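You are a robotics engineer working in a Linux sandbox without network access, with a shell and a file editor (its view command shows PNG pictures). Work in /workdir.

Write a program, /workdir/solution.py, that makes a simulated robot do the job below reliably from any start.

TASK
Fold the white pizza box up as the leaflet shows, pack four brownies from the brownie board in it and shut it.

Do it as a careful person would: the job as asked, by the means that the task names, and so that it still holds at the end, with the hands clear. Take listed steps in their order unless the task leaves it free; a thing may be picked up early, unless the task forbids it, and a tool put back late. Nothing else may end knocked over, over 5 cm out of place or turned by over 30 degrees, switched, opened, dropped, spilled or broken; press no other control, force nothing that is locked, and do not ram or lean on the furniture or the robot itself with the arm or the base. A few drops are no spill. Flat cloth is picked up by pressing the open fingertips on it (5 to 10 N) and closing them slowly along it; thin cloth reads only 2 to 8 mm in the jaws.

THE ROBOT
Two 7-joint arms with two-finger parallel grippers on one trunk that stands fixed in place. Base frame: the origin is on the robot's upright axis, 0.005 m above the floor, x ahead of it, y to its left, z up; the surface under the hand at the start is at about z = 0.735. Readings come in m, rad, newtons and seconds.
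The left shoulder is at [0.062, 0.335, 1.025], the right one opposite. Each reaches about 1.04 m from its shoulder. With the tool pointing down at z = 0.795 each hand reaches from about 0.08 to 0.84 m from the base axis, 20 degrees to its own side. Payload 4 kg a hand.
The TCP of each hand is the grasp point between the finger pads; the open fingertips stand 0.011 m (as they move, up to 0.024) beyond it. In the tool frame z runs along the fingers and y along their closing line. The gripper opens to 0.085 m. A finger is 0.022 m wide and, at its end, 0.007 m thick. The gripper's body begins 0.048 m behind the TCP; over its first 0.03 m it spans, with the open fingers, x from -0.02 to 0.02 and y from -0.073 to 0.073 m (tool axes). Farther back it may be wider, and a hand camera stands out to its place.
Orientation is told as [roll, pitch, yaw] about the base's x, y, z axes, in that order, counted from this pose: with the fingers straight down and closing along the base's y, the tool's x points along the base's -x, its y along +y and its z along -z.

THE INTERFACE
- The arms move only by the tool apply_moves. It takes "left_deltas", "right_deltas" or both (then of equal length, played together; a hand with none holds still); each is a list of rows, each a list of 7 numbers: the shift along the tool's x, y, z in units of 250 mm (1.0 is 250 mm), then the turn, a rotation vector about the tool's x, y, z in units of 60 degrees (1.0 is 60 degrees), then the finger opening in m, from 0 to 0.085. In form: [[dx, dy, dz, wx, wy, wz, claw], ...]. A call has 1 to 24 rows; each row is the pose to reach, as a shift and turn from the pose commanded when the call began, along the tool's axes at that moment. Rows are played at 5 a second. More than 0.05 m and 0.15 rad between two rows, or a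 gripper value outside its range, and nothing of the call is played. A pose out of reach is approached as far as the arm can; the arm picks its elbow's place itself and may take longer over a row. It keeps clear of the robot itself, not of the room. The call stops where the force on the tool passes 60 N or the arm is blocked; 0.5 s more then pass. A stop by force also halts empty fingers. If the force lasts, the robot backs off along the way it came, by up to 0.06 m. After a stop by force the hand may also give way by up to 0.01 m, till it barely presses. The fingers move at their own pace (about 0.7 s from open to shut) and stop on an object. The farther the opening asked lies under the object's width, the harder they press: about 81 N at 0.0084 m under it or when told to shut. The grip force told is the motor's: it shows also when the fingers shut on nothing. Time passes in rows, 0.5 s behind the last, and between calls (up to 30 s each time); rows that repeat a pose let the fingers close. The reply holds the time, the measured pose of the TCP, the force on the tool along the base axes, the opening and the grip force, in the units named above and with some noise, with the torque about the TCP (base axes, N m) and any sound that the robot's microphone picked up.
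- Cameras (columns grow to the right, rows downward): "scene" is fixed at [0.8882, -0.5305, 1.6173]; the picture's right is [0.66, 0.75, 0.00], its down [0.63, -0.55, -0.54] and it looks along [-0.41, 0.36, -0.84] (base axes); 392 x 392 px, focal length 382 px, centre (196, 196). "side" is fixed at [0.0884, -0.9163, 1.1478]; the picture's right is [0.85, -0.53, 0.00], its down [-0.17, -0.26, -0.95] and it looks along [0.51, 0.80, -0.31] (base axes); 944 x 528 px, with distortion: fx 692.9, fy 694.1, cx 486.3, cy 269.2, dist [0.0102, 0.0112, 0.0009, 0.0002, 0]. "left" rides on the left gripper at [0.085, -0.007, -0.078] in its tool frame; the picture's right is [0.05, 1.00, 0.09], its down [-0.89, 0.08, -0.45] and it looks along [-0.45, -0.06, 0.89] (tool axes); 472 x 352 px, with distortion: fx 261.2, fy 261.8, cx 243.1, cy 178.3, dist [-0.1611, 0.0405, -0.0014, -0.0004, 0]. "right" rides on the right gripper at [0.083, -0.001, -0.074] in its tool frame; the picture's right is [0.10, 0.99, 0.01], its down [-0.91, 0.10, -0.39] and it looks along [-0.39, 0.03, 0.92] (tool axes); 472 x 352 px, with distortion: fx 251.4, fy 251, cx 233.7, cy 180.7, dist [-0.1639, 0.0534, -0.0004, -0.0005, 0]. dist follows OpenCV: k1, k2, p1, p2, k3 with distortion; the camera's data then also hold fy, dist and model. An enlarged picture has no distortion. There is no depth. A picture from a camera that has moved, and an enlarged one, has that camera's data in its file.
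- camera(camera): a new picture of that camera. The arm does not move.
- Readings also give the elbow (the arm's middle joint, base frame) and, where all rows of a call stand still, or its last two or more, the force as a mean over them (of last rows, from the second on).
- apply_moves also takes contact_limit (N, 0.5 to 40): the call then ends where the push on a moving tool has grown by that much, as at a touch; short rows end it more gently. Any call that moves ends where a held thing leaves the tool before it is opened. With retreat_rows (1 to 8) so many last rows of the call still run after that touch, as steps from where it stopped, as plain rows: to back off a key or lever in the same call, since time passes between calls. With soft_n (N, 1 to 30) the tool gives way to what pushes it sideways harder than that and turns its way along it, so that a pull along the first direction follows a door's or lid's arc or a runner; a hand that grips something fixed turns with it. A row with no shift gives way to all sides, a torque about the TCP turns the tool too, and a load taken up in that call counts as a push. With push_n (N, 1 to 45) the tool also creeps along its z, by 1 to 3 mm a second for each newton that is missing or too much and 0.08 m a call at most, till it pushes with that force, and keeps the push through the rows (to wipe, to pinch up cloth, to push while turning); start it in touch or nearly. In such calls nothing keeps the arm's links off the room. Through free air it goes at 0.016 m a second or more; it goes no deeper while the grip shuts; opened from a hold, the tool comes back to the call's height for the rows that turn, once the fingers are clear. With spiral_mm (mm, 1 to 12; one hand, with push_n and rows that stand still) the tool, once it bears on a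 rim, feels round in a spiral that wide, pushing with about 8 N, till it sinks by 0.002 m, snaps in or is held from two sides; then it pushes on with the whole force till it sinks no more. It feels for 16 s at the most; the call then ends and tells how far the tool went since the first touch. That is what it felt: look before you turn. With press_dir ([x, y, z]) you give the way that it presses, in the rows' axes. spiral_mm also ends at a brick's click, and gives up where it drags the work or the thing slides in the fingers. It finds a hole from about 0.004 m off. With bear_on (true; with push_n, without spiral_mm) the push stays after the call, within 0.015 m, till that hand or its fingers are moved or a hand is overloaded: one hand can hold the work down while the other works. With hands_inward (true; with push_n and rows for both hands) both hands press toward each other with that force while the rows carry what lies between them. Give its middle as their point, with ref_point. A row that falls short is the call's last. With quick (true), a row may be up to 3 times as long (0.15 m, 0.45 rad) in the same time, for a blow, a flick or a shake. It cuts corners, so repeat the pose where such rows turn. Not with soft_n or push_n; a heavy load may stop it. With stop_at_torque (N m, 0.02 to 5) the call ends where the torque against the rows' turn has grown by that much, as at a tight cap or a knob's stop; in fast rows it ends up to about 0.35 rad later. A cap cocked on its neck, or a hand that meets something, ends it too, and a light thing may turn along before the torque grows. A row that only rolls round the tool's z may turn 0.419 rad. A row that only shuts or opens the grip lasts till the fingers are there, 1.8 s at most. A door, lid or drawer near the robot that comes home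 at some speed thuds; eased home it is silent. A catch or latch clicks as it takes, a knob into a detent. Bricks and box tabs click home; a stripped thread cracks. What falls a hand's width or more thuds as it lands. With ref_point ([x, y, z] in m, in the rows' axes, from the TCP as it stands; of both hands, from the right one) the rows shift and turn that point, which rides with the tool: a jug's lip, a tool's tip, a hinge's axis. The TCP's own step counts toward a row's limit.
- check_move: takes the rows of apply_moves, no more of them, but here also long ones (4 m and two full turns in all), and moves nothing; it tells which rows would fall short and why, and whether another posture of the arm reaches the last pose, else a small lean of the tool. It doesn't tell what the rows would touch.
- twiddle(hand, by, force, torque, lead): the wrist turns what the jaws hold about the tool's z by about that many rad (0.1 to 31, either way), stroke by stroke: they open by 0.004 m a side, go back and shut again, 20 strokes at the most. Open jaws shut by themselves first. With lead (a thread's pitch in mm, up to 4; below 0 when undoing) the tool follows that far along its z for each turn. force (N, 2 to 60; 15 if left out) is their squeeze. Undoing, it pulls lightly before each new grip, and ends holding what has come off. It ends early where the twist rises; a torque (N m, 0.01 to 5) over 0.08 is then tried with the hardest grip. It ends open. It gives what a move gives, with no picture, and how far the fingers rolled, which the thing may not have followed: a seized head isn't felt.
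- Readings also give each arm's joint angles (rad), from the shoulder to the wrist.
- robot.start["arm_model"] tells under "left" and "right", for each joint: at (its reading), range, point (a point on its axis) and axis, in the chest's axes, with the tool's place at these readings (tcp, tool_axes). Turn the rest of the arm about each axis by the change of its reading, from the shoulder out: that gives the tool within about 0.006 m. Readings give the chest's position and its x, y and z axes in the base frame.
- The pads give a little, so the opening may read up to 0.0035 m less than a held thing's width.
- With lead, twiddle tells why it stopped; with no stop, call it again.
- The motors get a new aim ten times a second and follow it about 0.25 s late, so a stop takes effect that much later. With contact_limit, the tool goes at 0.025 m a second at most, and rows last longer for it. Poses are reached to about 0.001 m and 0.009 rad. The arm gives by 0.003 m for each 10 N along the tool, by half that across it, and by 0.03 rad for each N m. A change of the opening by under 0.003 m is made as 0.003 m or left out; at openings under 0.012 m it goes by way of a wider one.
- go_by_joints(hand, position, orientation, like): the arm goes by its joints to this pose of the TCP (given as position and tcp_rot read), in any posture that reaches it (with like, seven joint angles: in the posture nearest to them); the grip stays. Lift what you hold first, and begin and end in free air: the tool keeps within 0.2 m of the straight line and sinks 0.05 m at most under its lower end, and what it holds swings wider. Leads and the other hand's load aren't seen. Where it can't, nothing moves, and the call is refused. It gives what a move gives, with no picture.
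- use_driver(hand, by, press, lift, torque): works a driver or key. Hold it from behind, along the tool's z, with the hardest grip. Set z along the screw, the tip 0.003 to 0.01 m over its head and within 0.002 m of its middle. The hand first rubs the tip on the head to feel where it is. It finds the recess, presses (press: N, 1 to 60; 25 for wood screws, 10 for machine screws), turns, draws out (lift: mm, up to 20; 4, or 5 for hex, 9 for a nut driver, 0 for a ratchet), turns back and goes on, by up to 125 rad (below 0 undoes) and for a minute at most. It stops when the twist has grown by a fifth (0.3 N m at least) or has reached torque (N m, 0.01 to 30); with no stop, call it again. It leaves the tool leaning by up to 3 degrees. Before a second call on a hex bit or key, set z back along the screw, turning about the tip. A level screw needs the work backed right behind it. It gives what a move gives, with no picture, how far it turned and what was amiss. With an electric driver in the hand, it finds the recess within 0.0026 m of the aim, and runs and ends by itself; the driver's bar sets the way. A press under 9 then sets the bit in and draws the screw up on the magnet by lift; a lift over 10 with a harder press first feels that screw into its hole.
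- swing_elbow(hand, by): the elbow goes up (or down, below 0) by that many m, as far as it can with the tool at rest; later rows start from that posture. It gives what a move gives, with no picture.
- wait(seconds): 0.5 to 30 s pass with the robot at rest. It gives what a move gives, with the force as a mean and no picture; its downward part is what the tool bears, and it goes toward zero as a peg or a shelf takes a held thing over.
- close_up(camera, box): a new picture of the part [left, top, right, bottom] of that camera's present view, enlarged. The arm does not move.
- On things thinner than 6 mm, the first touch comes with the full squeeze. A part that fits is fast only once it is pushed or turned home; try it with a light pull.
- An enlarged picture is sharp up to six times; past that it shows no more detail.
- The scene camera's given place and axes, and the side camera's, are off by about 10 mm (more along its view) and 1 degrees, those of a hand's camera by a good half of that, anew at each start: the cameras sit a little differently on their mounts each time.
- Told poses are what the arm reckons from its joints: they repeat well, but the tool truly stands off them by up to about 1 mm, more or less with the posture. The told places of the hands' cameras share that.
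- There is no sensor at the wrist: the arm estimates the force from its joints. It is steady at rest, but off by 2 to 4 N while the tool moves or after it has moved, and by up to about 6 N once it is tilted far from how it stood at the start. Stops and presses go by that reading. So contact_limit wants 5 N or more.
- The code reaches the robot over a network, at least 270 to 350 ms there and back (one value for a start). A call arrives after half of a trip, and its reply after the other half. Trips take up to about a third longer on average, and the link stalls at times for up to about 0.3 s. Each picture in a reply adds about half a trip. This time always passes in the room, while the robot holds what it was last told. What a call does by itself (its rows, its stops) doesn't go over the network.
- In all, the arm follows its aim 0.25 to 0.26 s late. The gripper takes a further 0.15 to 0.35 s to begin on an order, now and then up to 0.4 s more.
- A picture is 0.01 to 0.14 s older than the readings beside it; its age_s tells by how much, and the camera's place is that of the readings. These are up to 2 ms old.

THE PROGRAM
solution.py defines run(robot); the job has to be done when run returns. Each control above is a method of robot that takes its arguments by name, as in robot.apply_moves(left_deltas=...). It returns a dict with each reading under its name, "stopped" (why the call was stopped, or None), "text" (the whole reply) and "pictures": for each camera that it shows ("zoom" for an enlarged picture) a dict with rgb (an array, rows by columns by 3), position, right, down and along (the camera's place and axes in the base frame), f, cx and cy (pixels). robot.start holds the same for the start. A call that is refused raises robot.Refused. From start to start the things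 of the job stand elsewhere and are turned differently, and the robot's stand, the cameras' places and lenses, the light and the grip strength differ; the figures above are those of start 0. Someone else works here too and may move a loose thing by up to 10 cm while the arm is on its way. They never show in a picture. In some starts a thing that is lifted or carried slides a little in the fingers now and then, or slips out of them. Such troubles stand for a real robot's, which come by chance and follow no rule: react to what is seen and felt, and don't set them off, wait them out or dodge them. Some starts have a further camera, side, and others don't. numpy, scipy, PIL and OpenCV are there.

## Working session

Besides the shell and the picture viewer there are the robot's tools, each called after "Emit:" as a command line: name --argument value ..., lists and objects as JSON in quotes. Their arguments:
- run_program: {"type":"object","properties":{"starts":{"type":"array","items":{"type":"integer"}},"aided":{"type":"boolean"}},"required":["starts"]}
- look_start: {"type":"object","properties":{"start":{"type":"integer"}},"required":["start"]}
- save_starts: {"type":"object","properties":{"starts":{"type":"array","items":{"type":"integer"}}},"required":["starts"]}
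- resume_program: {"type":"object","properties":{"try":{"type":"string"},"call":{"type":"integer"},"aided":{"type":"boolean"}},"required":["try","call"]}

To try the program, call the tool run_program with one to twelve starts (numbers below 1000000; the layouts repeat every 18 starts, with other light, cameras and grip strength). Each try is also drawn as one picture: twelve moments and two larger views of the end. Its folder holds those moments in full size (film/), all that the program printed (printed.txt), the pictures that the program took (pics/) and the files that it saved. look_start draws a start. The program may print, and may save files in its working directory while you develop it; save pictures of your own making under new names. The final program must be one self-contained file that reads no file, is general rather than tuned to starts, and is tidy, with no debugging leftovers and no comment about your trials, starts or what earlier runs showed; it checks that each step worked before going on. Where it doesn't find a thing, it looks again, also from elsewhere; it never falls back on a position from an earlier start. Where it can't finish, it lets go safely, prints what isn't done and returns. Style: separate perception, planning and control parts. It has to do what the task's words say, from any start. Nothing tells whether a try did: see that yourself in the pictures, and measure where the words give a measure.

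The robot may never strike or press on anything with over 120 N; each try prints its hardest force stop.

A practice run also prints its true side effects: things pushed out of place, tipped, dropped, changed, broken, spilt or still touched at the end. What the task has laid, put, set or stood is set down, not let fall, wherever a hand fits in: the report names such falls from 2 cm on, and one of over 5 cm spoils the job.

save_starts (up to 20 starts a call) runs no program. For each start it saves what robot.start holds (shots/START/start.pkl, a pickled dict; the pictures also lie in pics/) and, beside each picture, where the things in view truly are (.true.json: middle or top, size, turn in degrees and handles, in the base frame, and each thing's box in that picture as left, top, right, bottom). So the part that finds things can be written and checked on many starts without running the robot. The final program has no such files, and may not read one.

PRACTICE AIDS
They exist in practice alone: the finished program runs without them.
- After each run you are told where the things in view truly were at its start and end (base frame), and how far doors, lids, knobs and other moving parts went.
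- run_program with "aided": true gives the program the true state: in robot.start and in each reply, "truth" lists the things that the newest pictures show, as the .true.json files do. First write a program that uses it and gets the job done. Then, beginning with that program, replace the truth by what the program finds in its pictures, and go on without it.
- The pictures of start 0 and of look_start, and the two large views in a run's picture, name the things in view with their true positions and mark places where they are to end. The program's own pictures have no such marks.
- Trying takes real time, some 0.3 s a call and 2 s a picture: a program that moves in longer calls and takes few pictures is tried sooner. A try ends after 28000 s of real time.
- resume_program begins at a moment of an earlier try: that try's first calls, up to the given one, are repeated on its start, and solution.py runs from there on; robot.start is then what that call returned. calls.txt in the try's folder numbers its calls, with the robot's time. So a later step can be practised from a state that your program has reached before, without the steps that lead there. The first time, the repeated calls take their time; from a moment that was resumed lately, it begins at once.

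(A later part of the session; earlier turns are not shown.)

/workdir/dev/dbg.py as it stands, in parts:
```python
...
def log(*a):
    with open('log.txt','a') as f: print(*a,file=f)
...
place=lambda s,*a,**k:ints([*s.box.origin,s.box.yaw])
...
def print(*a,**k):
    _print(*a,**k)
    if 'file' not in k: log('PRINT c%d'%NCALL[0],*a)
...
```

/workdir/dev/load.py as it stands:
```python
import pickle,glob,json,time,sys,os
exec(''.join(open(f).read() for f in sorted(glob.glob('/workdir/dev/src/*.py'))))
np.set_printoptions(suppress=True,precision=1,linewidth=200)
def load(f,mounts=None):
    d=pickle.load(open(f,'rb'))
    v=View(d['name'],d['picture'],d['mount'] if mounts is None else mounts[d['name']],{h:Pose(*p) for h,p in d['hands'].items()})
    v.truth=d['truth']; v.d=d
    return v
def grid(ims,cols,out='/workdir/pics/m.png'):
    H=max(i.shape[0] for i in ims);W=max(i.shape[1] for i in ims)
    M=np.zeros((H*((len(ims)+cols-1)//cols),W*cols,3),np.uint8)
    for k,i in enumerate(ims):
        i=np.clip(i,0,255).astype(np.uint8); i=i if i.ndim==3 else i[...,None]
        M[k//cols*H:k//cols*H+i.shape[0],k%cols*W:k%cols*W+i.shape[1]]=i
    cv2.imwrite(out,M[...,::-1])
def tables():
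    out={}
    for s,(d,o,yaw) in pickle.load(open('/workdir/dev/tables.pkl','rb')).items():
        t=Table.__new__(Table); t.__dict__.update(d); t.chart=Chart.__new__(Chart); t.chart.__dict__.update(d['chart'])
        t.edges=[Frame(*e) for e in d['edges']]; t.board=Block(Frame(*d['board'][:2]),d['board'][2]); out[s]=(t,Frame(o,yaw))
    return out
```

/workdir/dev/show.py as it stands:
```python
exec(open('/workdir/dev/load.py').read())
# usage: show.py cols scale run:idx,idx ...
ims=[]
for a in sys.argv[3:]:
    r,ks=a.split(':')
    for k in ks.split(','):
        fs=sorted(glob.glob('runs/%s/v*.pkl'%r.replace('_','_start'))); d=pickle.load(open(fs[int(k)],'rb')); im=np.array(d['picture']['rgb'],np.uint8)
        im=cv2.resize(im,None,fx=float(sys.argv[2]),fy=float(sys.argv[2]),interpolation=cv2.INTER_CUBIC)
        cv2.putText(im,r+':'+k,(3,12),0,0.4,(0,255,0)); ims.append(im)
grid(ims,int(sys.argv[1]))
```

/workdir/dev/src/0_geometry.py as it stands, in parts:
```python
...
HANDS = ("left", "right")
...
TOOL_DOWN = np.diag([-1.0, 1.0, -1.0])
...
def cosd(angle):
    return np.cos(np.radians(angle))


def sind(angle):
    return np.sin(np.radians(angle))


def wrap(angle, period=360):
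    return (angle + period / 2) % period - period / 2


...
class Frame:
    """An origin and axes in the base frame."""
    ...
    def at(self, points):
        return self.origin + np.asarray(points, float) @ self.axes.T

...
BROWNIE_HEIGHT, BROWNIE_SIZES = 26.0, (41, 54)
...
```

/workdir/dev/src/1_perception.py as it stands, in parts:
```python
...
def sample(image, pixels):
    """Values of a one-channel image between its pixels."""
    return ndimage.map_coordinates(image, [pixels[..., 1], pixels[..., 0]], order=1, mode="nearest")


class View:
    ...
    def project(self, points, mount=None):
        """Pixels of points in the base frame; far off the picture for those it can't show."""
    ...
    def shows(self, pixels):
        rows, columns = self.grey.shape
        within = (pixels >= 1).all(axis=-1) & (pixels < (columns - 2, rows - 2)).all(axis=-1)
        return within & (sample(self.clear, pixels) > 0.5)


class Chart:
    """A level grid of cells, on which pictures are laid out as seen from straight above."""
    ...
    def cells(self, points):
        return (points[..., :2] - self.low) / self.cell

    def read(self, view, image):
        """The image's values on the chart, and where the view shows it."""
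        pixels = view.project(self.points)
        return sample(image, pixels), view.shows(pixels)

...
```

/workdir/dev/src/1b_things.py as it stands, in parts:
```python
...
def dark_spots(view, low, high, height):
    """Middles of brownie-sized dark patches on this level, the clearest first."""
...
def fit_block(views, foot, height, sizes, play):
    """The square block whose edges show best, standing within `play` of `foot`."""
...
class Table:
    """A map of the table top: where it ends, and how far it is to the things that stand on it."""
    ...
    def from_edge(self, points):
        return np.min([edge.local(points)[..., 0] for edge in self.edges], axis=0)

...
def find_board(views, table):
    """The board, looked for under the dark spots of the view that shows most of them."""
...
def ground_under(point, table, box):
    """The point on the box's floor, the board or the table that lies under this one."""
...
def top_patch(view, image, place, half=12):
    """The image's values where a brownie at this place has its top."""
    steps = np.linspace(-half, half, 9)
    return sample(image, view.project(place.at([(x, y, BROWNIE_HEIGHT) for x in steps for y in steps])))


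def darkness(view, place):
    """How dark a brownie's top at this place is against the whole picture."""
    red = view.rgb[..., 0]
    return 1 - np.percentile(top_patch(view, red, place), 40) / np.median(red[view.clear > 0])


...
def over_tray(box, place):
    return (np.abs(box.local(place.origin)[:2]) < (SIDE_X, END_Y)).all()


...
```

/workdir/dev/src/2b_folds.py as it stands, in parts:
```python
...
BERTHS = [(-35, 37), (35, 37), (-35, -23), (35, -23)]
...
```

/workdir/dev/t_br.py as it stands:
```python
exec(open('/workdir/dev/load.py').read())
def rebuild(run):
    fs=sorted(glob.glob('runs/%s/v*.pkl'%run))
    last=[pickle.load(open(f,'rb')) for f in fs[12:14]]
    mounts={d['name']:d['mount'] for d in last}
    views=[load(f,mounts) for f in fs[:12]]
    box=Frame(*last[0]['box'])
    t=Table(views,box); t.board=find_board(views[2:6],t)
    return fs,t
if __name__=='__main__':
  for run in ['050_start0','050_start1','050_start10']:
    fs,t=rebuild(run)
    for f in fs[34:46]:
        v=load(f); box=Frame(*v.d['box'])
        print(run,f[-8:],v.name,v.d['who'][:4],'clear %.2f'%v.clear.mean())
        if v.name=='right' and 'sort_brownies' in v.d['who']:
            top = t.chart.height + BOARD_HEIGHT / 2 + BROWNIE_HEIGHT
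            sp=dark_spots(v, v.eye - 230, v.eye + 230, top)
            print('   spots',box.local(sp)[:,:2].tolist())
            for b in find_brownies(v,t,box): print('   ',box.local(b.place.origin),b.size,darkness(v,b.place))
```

View /workdir/pics/m.png

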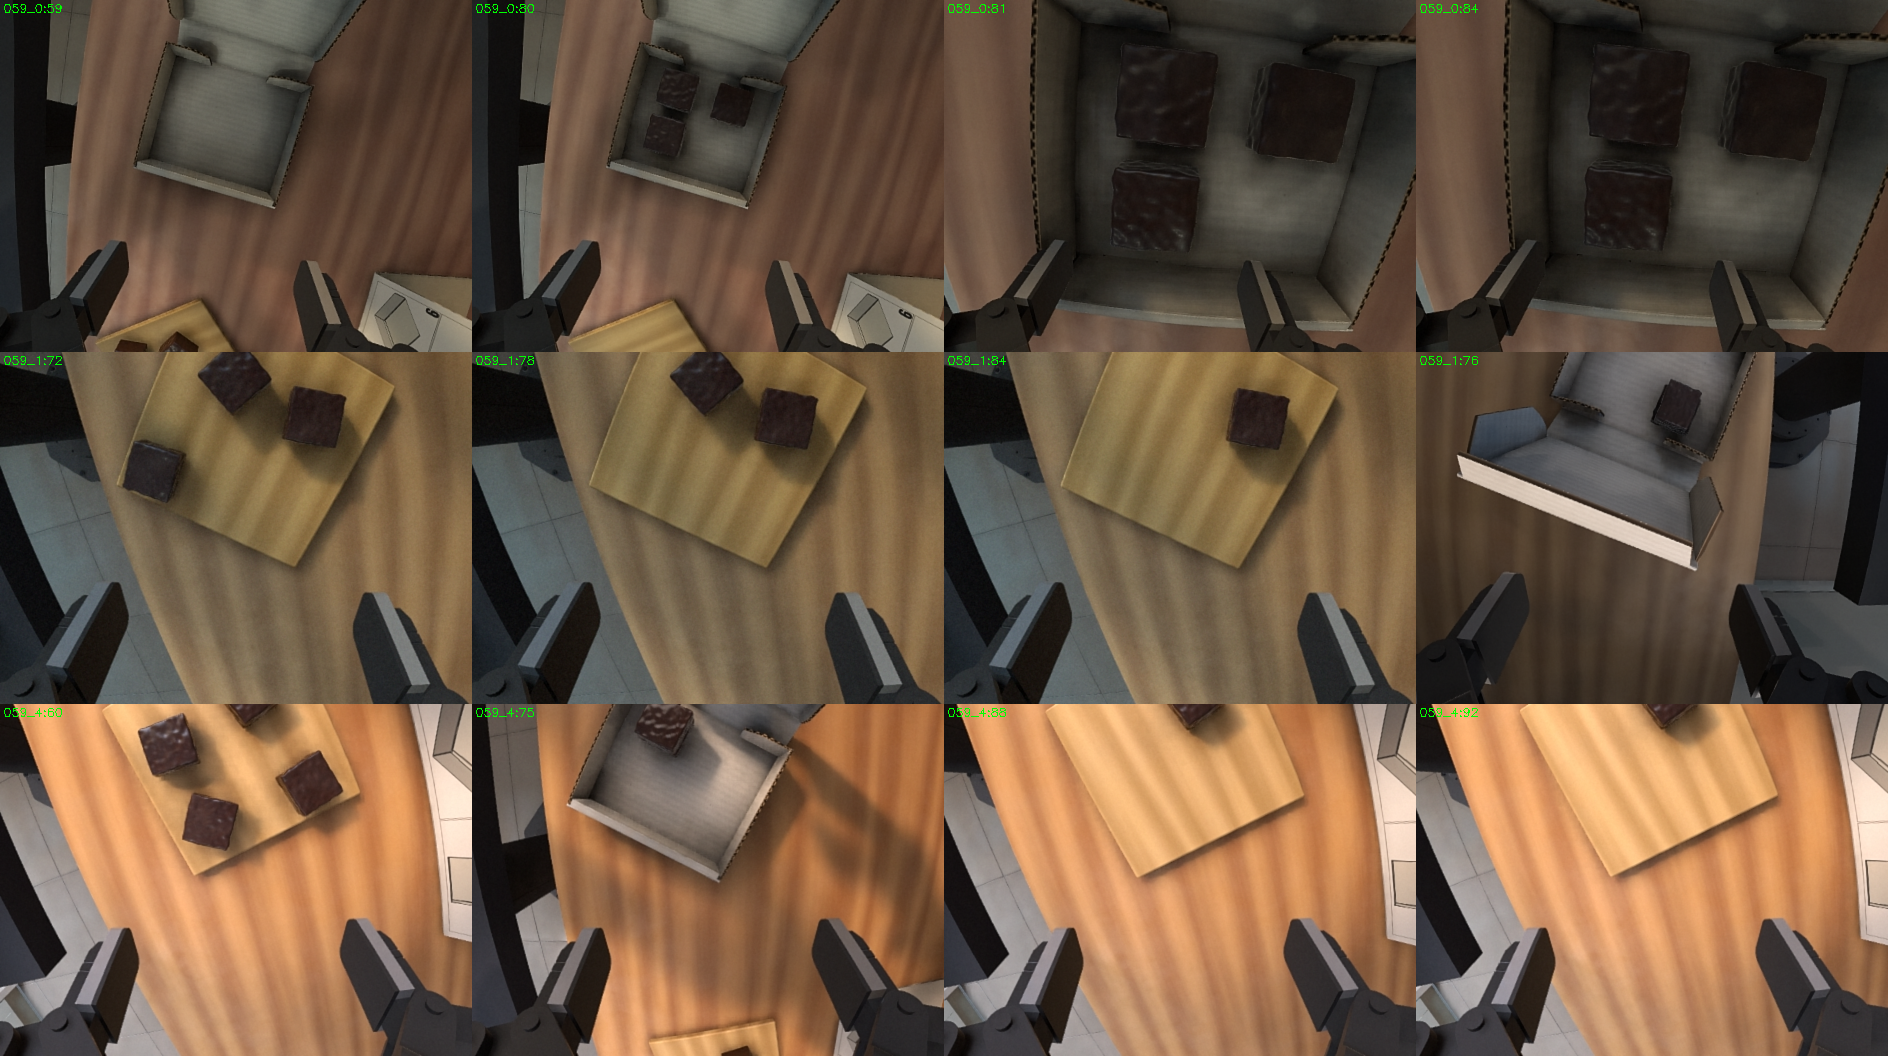

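```bash
cd /workdir && ls shots | wc -l; cat > /tmp/b.py <<'E'
exec(open('/workdir/dev/load.py').read())
R={h:[] for h in HANDS}
for f in glob.glob('shots/*/start.pkl'):
    s=pickle.load(open(f,'rb'))
    for h in HANDS:
        p=s['pictures'][h]; ax=Rotation.from_euler("xyz", s[h + "_tcp_rot"]).as_matrix() @ TOOL_DOWN
        a=np.array(p['along'])@ax; r=np.array(p['right'])@ax; e=(np.array(p['position'])-s[h+'_position'])@ax*1000
        R[h].append([np.degrees(np.arctan2(-a[0],a[2])),np.degrees(np.arcsin(a[1])),np.degrees(np.arcsin(r[0])),*e,p['f']])
for h in HANDS: print(h,np.min(R[h],0),np.mean(R[h],0),np.max(R[h],0),sep='\n')
E
python3 /tmp/b.py
```

```text
32
left
[ 20.5  -3.7  -3.9  75.3  -6.9 -80.  243.6]
[ 24.7   0.4   0.8  80.5  -0.2 -77.2 290.3]
[ 30.2   3.8   6.4  86.6   5.7 -73.5 332.4]
right
[ 20.9  -4.   -5.   74.5  -4.6 -78.3 247.8]
[ 25.3   0.1   1.3  80.6   0.1 -75.6 292.1]
[ 30.4   3.6   6.2  85.5   5.7 -71.8 331.7]
```

```bash
cd /workdir && cat > /tmp/c.py <<'E'
__name__='x'
exec(open('/workdir/dev/t_br.py').read())
def feats(v,place):
    L=np.log(cv2.GaussianBlur(v.rgb,(0,0),1.5)+6)
    top=np.array([np.median(top_patch(v,L[...,k],place,16)) for k in range(3)])
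    px=v.project(place.at([(50*cosd(a),50*sind(a),0) for a in range(0,360,10)])); ok=v.shows(px)
    if ok.sum()<5: return None
    ring=np.array([sample(L[...,k],px[ok]) for k in range(3)]).T
    ring=np.median(ring[ring[:,0]>=np.median(ring[:,0])],0)
    d=top-ring
    return d[0],d[0]-d[2],ok.mean()
for run in sorted(os.path.basename(r) for r in glob.glob('runs/059_*')+glob.glob('runs/050_*')):
    try: fs,t=rebuild(run)
    except Exception as e: print(run,e); continue
    T=[];F=[]
    for k,f in enumerate(fs):
        d=pickle.load(open(f,'rb'))
        if d['name']=='right' and d['who'][0] in('seek_brownies','close_in') or k in(3,5):
            v=load(f); box=Frame(*d['box']) if d['box'] else Frame((0,0,0))
            bs=[np.array(x['centre'])*1000 for x in v.truth if x['name']=='brownie']
            bd=[x for x in v.truth if x['name']=='brownie board']
            if bd and d['who'][0]=='seek_brownies': be=np.array(bd[0]['centre'][:2])*1000-t.board.place.origin[:2]
            sp=dark_spots(v, v.eye - 230, v.eye + 230, t.chart.height+32)
            for s in sp[t.from_edge(sp)>25]:
                b=fit_block([v], ground_under(s, t, box), BROWNIE_HEIGHT, BROWNIE_SIZES, 14)
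                if over_tray(box,b.place): continue
                e=min([999]+[np.linalg.norm((x-b.place.origin)[:2]) for x in bs]); ft=feats(v,b.place)
                if ft: (T if e<14 else F).append((*ft,darkness(v,b.place),e,k))
    np.set_printoptions(precision=2)
    print(run,be if 'be' in dir() else '',len(T),np.min(T,0)[:5],np.max(T,0)[:5])
    for x in F: print('    F',np.array(x))
E
python3 /tmp/c.py
```

```text
050_start0  7 [-0.98 -0.41  0.75  0.42  2.48] [-0.56 -0.17  1.    0.54  9.53]
    F [ -0.87   0.05   1.     0.6  431.79  38.  ]
    F [ -0.56   0.08   1.     0.53 437.19  38.  ]
    F [ -0.7    0.11   1.     0.48 433.44  41.  ]
    F [ -0.41   0.05   1.     0.42 439.2   41.  ]
    F [ -0.79   0.15   1.     0.58 430.01  47.  ]
    F [ -0.51   0.01   1.     0.49 437.82  47.  ]
    F [ -0.56   0.02   1.     0.41 434.31  50.  ]
    F [ -0.51   0.04   1.     0.47 437.8   50.  ]
    F [ -0.71   0.15   1.     0.52 432.51  56.  ]
    F [ -0.48   0.01   1.     0.49 438.09  56.  ]
    F [ -0.76   0.15   1.     0.53 430.8   65.  ]
    F [ -0.36   0.05   1.     0.39 440.17  65.  ]
    F [ -0.72   0.17   1.     0.59 430.07  68.  ]
    F [ -0.53   0.03   1.     0.46 438.59  68.  ]
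    F [ -0.76   0.07   1.     0.6  431.86  71.  ]
    F [ -0.5    0.02   1.     0.49 438.56  71.  ]
050_start1  7 [-1.22 -0.43  1.    0.61  1.08] [-1.01 -0.31  1.    0.65  7.36]
    F [ -0.44   0.04   0.92   0.38 335.99  42.  ]
    F [ -0.44   0.13   1.     0.4  335.96  51.  ]
    F [ -0.41   0.16   0.97   0.49 334.92  54.  ]
    F [ -0.42   0.11   0.97   0.31 334.15  60.  ]
    F [ -0.45   0.06   0.92   0.51 333.78  63.  ]
    F [ -0.46   0.12   1.     0.46 335.6   66.  ]
    F [ -0.39   0.08   0.94   0.39 333.83  69.  ]
    F [ -0.43   0.17   1.     0.39 337.66  75.  ]
050_start10 [-0.6  -1.04] 11 [-1.11 -0.4   0.86  0.33  0.45] [-0.66 -0.25  1.    0.62  9.52]
    F [ -0.79   0.15   1.     0.55 109.78  44.  ]
    F [ -0.68   0.18   1.     0.53 115.95  47.  ]
    F [ -0.83   0.06   1.     0.53 105.11  50.  ]
    F [ -1.75   0.14   0.94   0.94 194.93  53.  ]
    F [ -0.84  -0.01   1.     0.55 104.79  53.  ]
    F [ -0.84   0.15   1.     0.53 108.16  56.  ]
    F [ -0.79   0.13   1.     0.51 110.93  59.  ]
    F [ -1.56   0.19   1.     0.9  193.95  62.  ]
    F [ -0.52  -0.02   1.     0.3  114.4   62.  ]
    F [ -0.88   0.09   1.     0.51 108.79  65.  ]
    F [ -0.91   0.05   1.     0.5  105.46  68.  ]
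    F [ -0.78   0.12   1.     0.47 110.97  71.  ]
    F [ -0.92   0.06   1.     0.53 108.31  74.  ]
050_start6 [-0.6  -1.04] 8 [-0.93 -0.43  1.    0.45  2.93] [-0.72 -0.31  1.    0.58  6.13]
059_start0 [1.04 0.3 ] 23 [-1.03 -0.44  0.75  0.42  0.42] [-0.56 -0.14  1.    0.61  9.33]
059_start1 [-0.06 -0.81] 21 [-1.24 -0.46  0.64  0.56  0.53] [-0.84 -0.28  1.    0.69  7.02]
059_start2 [-0.06 -0.81] 8 [-1.11 -0.56  1.    0.61  7.77] [-0.93 -0.23  1.    0.68 12.15]
    F [ -1.44  -0.43   0.81   0.75 237.42   3.  ]
059_start3 [-0.06 -0.81] 8 [-0.99 -0.43  0.69  0.45  1.46] [-0.68 -0.32  1.    0.57  8.57]
059_start4 [18.36 39.92] 28 [-1.24 -0.56  0.72  0.54  0.16] [-0.93 -0.06  1.    0.71  8.91]
    F [-0.53  0.01  0.72  0.41 44.22 88.  ]
    F [-0.92 -0.03  0.64  0.62 31.34 92.  ]
059_start5 [18.36 39.92] 8 [-0.97 -0.48  0.94  0.48  3.98] [-0.64 -0.31  1.    0.63  8.38]
```

```bash
cd /workdir && cat > /tmp/d.py <<'E'
__name__='x'
exec(open('/workdir/dev/t_br.py').read())
fs,t=rebuild('059_start4'); print(t.board.place.origin,t.board.size)
last=None
for k,f in enumerate(fs):
    d=pickle.load(open(f,'rb'))
    b=[(x['centre'],x['yaw'],x['size']) for x in d['truth'] if x['name']=='brownie board']
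    if b and b!=last: print(k,d['who'][:3],b); last=b
ims=[]
for run in ('059_start0','059_start1','059_start4'):
    fs=sorted(glob.glob('runs/%s/v*.pkl'%run)); ref=None; n=0
    for f in fs:
        d=pickle.load(open(f,'rb'))
        if d['name']=='right' and 'sort_brownies' in d['who'] and n<6:
            v=load(f); box=Frame(*d['box']); ch=Chart((-86,-76),(86,76),29,2.0); px=v.project(box.at(ch.points))
            g=np.log(sample(v.blue,px)+5)
            if ref is None: ref=g
            r=g-ref; r-=np.percentile(r,90); n+=1
            ims.append(cv2.resize(np.hstack([np.exp(g)*1.5,np.exp(r)*200])[::-1],None,fx=1.8,fy=1.8))
            print(run,[round(float(np.percentile(sample(r,ch.cells(np.array([(x+a,y+b) for a in range(-12,13,3) for b in range(-12,13,3)]))),70)),2) for x,y in BERTHS])
grid(ims,6)
E
python3 /tmp/d.py
```

```text
[ 473.6 -313.9  740.6] 176.0
0 ['survey', 'g', 'attempt'] [([0.492, -0.274, 0.747], 10.0, [0.192, 0.192, 0.012])]
059_start0 [0.0, 0.0, 0.0, 0.0]
059_start0 [-0.02, -0.0, -0.02, -0.02]
059_start0 [-1.14, -0.08, -0.09, -0.02]
059_start0 [-1.15, -1.39, -0.08, -0.02]
059_start0 [-1.2, -1.41, -1.1, 0.04]
059_start0 [-1.19, -1.45, -1.12, 0.04]
059_start1 [0.0, 0.0, 0.0, 0.0]
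059_start1 [-1.0, -0.03, -0.06, -0.02]
059_start1 [-1.03, -0.09, -0.16, -0.11]
059_start1 [-0.98, -1.42, -0.07, -0.04]
059_start1 [-0.9, -1.42, -0.16, -0.11]
059_start1 [-0.88, -1.46, -0.12, -0.09]
059_start4 [0.0, 0.0, 0.0, 0.0]
059_start4 [-0.01, -0.02, -0.02, -0.01]
059_start4 [-0.87, -0.06, -0.08, -0.01]
059_start4 [-0.98, -0.11, -0.13, -0.02]
059_start4 [-0.95, -0.09, -0.12, -0.02]
059_start4 [-0.97, -0.1, -0.13, -0.02]
```

View /workdir/pics/m.png

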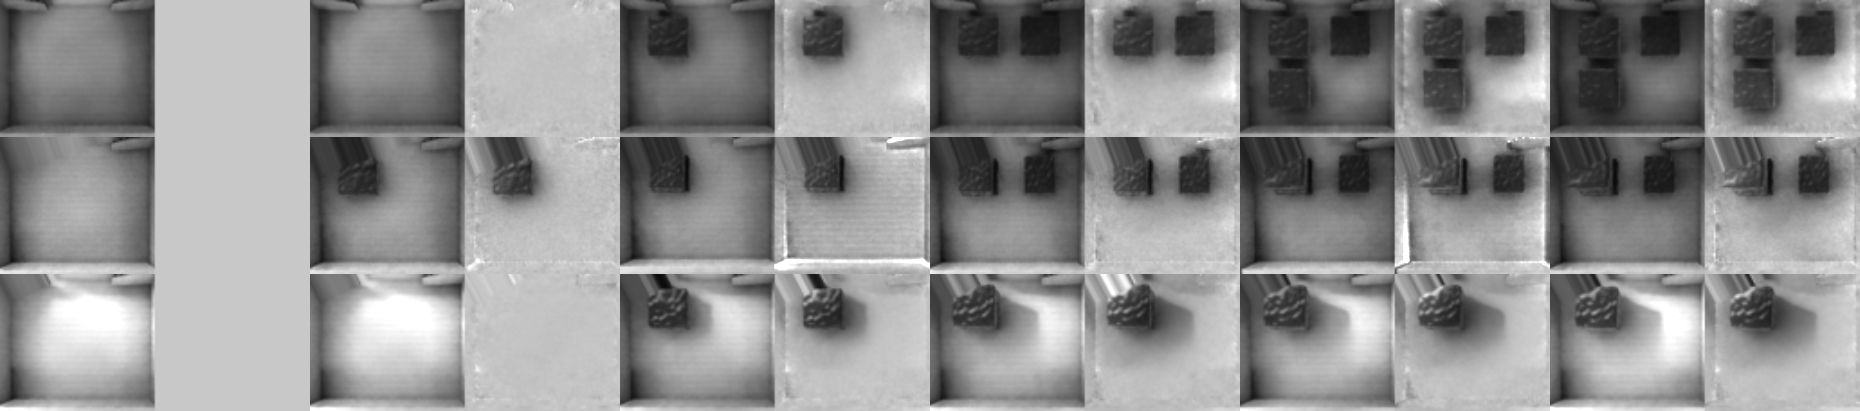

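```bash
cd /workdir && cat > dev/t_board.py <<'E'
__name__='x'
exec(open('/workdir/dev/t_br.py').read())
seen=set()
for r in sorted(glob.glob('runs/*_start*'),reverse=True):
    s=r.split('start')[1]; fs=sorted(glob.glob(r+'/v*.pkl'))
    if s in seen or len(fs)<14: continue
    try:
        last=[pickle.load(open(f,'rb')) for f in fs[12:14]]
        if pickle.load(open(fs[0],'rb'))['time']>30: continue
        fs,t=rebuild(os.path.basename(r))
    except Exception as e: print(r,'!',e); continue
    seen.add(s)
    b=[x for f in fs[:6] for x in pickle.load(open(f,'rb'))['truth'] if x['name']=='brownie board'][0]
    e=np.array(b['centre'][:2])*1000-t.board.place.origin[:2]
    print(r[5:],e.round(),round(wrap(b['yaw']-t.board.place.yaw,90)),round(t.board.size),b['size'][0],end=' | ')
E
python3 dev/t_board.py; python3 dev/show.py 4 1 059_4:1,2,3,5
```

```text
059_start5 [-0.  0.] 1 207 0.213 | 059_start4 [18. 40.] -6 176 0.192 | 059_start3 [ 0. -1.] 0 211 0.214 | 059_start2 [ -92. -100.] -25 178 0.205 | 059_start1 [-0. -1.] 0 192 0.192 | 059_start0 [1. 0.] -1 198 0.2 | 050_start6 [-1. -2.] 0 194 0.195 | 050_start10 [-1. -1.] 1 209 0.212 | 048_start13 [ 1. -1.] 0 186 0.186 | runs/047_start35 ! 'scene'
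runs/047_start33 ! 'scene'
runs/047_start32 ! 'scene'
runs/047_start31 ! 'scene'
runs/047_start29 ! 'scene'
runs/047_start28 ! 'scene'
runs/047_start27 ! 'scene'
runs/047_start26 ! 'scene'
runs/047_start25 ! 'scene'
runs/047_start23 ! 'scene'
runs/047_start19 ! 'scene'
runs/047_start18 ! 'scene'
```

View /workdir/pics/m.png

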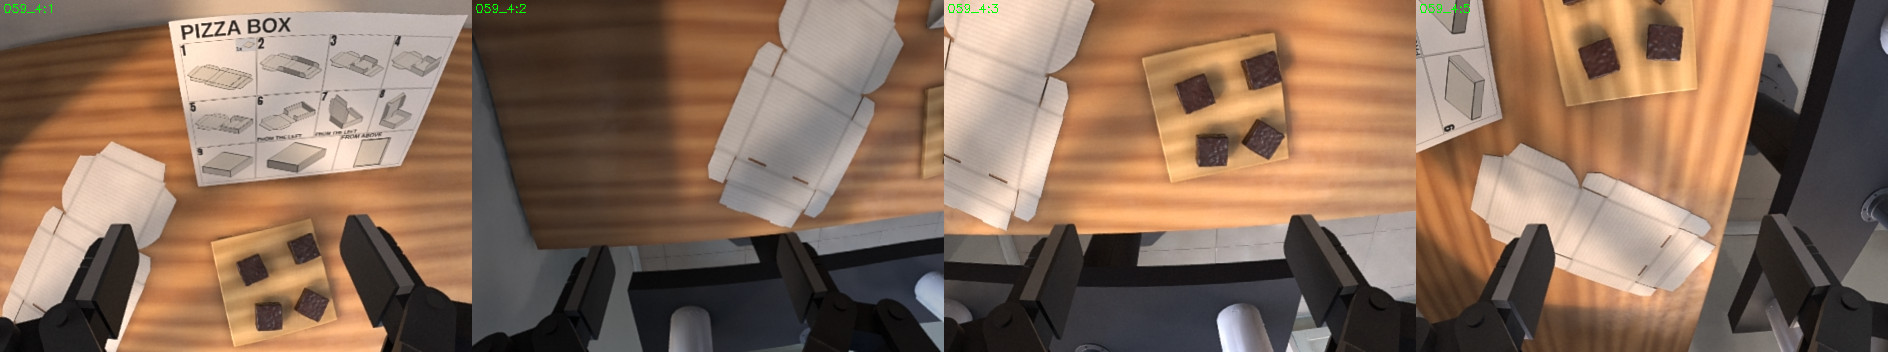

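```bash
cd /workdir && cat > /tmp/e.py <<'E'
__name__='x'
exec(open('/workdir/dev/load.py').read())
D={}
for r in sorted(glob.glob('runs/*_start*'),reverse=True):
    s=int(r.split('start')[1]); fs=sorted(glob.glob(r+'/v*.pkl'))
    if s in D or len(fs)<12: continue
    ds=[pickle.load(open(f,'rb')) for f in fs[:16]]
    if ds[0]['time']>30: continue
    mounts={d['name']:d['mount'] for d in ds}
    ks=[k for k,d in enumerate(ds) if d['name']!='scene'][:12]
    b=[x for d in ds[:8] for x in d['truth'] if x['name']=='brownie board']
    T=[x for d in ds[:8] for x in d['truth'] if x['name']=='white pizza box']
    if not b or len(ks)<12: continue
    D[s]=([fs[k] for k in ks],mounts,b[0],T[0])
pickle.dump(D,open('dev/surveys.pkl','wb')); print({s:d[0][0][5:8] for s,d in D.items()})
E
python3 /tmp/e.py; cat > dev/t_board.py <<'E'
exec(open('/workdir/dev/load.py').read())
from multiprocessing import Pool
D=pickle.load(open('dev/surveys.pkl','rb'))
def one(s):
    fs,mounts,b,T=D[s]; views=[load(f,mounts) for f in fs]
    t=Table(views,Frame(np.array(T['centre'])*1000-[0,0,1.5],T['yaw']))
    try: B=find_board(views[2:6],t)
    except Failure: return '%d none'%s
    e=np.array(b['centre'][:2])*1000-B.place.origin[:2]
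    return '%d:%s %d %d'%(s,e.round().astype(int),round(wrap(b['yaw']-B.place.yaw,90)),B.size-b['size'][0]*1000)
print(' | '.join(Pool(4).map(one,sorted(D))))
E
nproc; time python3 dev/t_board.py
```

```text
{5: '059', 4: '059', 3: '059', 2: '059', 1: '059', 0: '059', 6: '050', 10: '050', 13: '048', 35: '047', 33: '047', 32: '047', 31: '047', 29: '047', 28: '047', 27: '047', 26: '047', 25: '047', 23: '047', 19: '047', 18: '047'}
2
0:[1 0] -1 -2 | 1:[ 0 -1] 0 0 | 2:[ -92 -100] -24 -27 | 3:[ 0 -1] 0 -2 | 4:[18 40] -6 -16 | 5:[1 1] 1 -5 | 6:[-1 -1] 0 -1 | 10:[-1 -1] 1 -2 | 13:[ 1 -1] 0 0 | 18:[1 0] 0 -2 | 19:[5 1] 0 3 | 23:[1 0] 0 -3 | 25:[2 0] 0 -3 | 26:[ 1 -1] 0 -1 | 27:[0 1] 0 -2 | 28:[0 0] 0 -2 | 29:[ 0 -1] 0 0 | 31:[ 1 -1] 1 -2 | 32:[1 1] 0 -2 | 33:[0 1] 0 -3 | 35:[0 1] 0 -2
real	0m12.542s
user	0m22.607s
sys	0m1.356s
```

```bash
cd /workdir && ls dev dev/src && wc -l dev/src/* && cat dev/build.sh && cat dev/src/0_geometry.py
```

```text
dev:
build.sh
dbg.py
last.sh
lib0.py
lib1.py
load.py
mont.py
resume.py
run_a.py
run_b.py
show.py
src
surveys.pkl
t1.py
t_blank.py
t_board.py
t_br.py
t_charts.py
t_col.py
t_ear.py
t_plan.py
t_table.py
tables.pkl

dev/src:
0_geometry.py
1_perception.py
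1b_things.py
2a_planning.py
2b_folds.py
2c_places.py
3_control.py
4_job.py
  171 dev/src/0_geometry.py
  287 dev/src/1_perception.py
  164 dev/src/1b_things.py
  117 dev/src/2a_planning.py
  278 dev/src/2b_folds.py
  139 dev/src/2c_places.py
  127 dev/src/3_control.py
  370 dev/src/4_job.py
 1653 total
#!/bin/bash
cd /workdir; cat $(ls dev/src/*.py | LC_ALL=C sort) "$@" > solution.py; python3 -m py_compile solution.py; rm -rf __pycache__
"""Fold the pizza box as the leaflet shows, pack four brownies in it and shut it.

Lengths are in mm and angles in degrees. The box's frame lies on the table under the
middle of its floor, with y toward the lid, x toward the right side wall and z up.
"""
import contextlib
import itertools
import re
from collections import namedtuple
from functools import partial

import cv2
import numpy as np
from scipy import ndimage
from scipy.optimize import least_squares
from scipy.spatial.distance import cdist
from scipy.spatial.transform import Rotation

# ------------------------------------------------------------------------- geometry

HANDS = ("left", "right")
OTHER = {"left": "right", "right": "left"}
BOTH = (-1, 1)
TOOL_DOWN = np.diag([-1.0, 1.0, -1.0])
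UP = np.array([0.0, 0.0, 1.0])


def cosd(angle):
    return np.cos(np.radians(angle))


def sind(angle):
    return np.sin(np.radians(angle))


def wrap(angle, period=360):
    return (angle + period / 2) % period - period / 2


def heading(vector):
    return np.degrees(np.arctan2(vector[..., 1], vector[..., 0]))


def turn(axis, angle):
    """Matrix of a turn about the axis "x", "y" or "z"."""
    i, j = {"x": (1, 2), "y": (2, 0), "z": (0, 1)}[axis]
    matrix = np.eye(3)
    matrix[i, i] = matrix[j, j] = cosd(angle)
    matrix[j, i] = sind(angle)
    matrix[i, j] = -matrix[j, i]
    return matrix


def tip_reach(opening):
    """How far the fingertips stand beyond the TCP at this opening."""
    return np.sqrt(57.15 ** 2 - (opening / 2 - 4.9) ** 2) - 32.5


class Pose(namedtuple("Pose", "tcp axes opening")):
    """Place, axes and finger opening of a hand."""

    @property
    def tips(self):
        return self.tcp + self.axes[:, 2] * tip_reach(self.opening)

    def shifted(self, by):
        return self._replace(tcp=self.tcp + by)

    def opened(self, opening):
        return self._replace(opening=opening)

    def spheres(self, body=True):
        """Middles and radii of spheres that cover the fingers, and the rest of the hand."""
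        half, tip = self.opening / 2, tip_reach(self.opening)
        finger = [(half + 5, tip - 8, 14), (half + 8, tip - 28, 16), (half + 20, tip - 52, 24), (48, -66, 27)]
        local = [(0, side * y, z, r) for y, z, r in finger for side in (-1, 1)]
        if body:
            local += [(0, 0, -z, 52) for z in range(95, 330, 45)] + [(85, 0, -78, 32), (55, 0, -140, 48)]
        local = np.array(local, float)
        return self.tcp + local[:, :3] @ self.axes.T, local[:, 3]


class Frame:
    """An origin and axes in the base frame."""

    def __init__(self, origin=(0, 0, 0), yaw=0.0, axes=None):
        self.origin = np.array(origin, float)
        self.axes = turn("z", yaw) if axes is None else axes

    @property
    def yaw(self):
        return heading(self.axes[:, 0])

    def at(self, points):
        return self.origin + np.asarray(points, float) @ self.axes.T

    def local(self, points):
        return (np.asarray(points, float) - self.origin) @ self.axes

    def sub(self, x, y, z=0.0, yaw=0.0, axes=None):
        return Frame(self.at((x, y, z)), axes=self.axes @ (turn("z", yaw) if axes is None else axes))

    def hand(self, x, y, z, camera, opening=0.0, lean=0.0, toward=0.0, pad=None):
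        """Pose with the fingertips at x, y, z and the hand's camera on the heading `camera`.

        The wrist leans by `lean` to the heading `toward`. With `pad`, the point is the
        pad's edge of the finger on that heading instead of the middle between the fingers.
        """
        axes = self.axes @ turn("z", toward) @ turn("y", lean) @ turn("z", camera - toward + 180) @ TOOL_DOWN
        offset = np.array([0.0, 0.0, tip_reach(opening)])
        if pad is not None:
            offset[1] = np.sign(axes[:, 1] @ self.axes @ (cosd(pad), sind(pad), 0)) * opening / 2
        return Pose(self.at((x, y, z)) - axes @ offset, axes, opening)


def apart(one, other, radius=150):
    """How far two places of one thing differ, with their turn counted at this radius."""
    shift = np.linalg.norm((one.origin - other.origin)[:2])
    return shift + radius * np.radians(abs(wrap(one.yaw - other.yaw)))


class Failure(Exception):
    """A step could not be done."""


# The blank: creases and panels.
CARD = 3.0
SIDE_X, END_Y, EAR_Y, WING_X = 86.5, 76.5, 73.2, 81.7
SIDE, WALL, INNER_WALL, LID, FLAP = 43.5, 43.0, 47.5, 141.8, 35.7
RIM = 45.0

# Cut edges of the blank's right half, from the front to the back.
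FRONT_CUT = [(0, -167.8), (29, -167.8), (31, -170.7), (63, -170.7), (65, -167.8), (81, -167.8), (84, -130)]
SIDE_CUT = [(90, -129.4), (118, -129.4), (128, -109), (128, -75), (130, -74),
            (130, 74), (128, 75), (128, 104), (118, 124.2), (95, 124.2)]
LID_CUT = [(95, 131), (100.5, 135.6), (117.2, 163.6), (117.2, 243), (83, 256.8), (83, 263),
           (77.5, 263), (65.7, 298.2), (0, 298.2)]


def front_frame(box):
    """On the front wall's crease, with x pointing outward."""
    return box.sub(0, -END_Y, yaw=-90)


def on_inner_wall(wall, bend, along, back=1.5):
    """A point on the inner wall's back, with the front wall at one angle and the inner wall bent by another."""
    angle = wall + bend
    return (WALL * cosd(wall) + along * cosd(angle) + back * sind(angle),
            1.5 + WALL * sind(wall) + along * sind(angle) - back * cosd(angle))


def lid_frame(box, wall, slope):
    """On the lid's crease, with z up the lid and y out of its back; both angles count from lying flat."""
    return box.sub(0, END_Y + WALL * cosd(wall), 1.5 + WALL * sind(wall), axes=turn("x", slope - 90))


def mirrored_outline(corners):
    half = np.array([(x, y, 0) for x, y in corners], float)
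    half = np.vstack([np.linspace(a, b, int(np.linalg.norm(b - a) // 20) + 2)[1:] for a, b in zip(half, half[1:])])
    return np.vstack([half, half[::-1] * (-1, 1, 1)])


BLANK_OUTLINE = mirrored_outline(FRONT_CUT + SIDE_CUT + LID_CUT)
TRAY_OUTLINE = mirrored_outline([(0, -79), (90, -79), (90, 120)] + LID_CUT)


# The other things, with the range of their sides.
BROWNIE_HEIGHT, BROWNIE_SIZES = 26.0, (41, 54)
BOARD_HEIGHT, BOARD_SIZES = 12.0, (176, 226)
STAND_HEIGHT = 280.0
PAD_GIVE = 0.5
```

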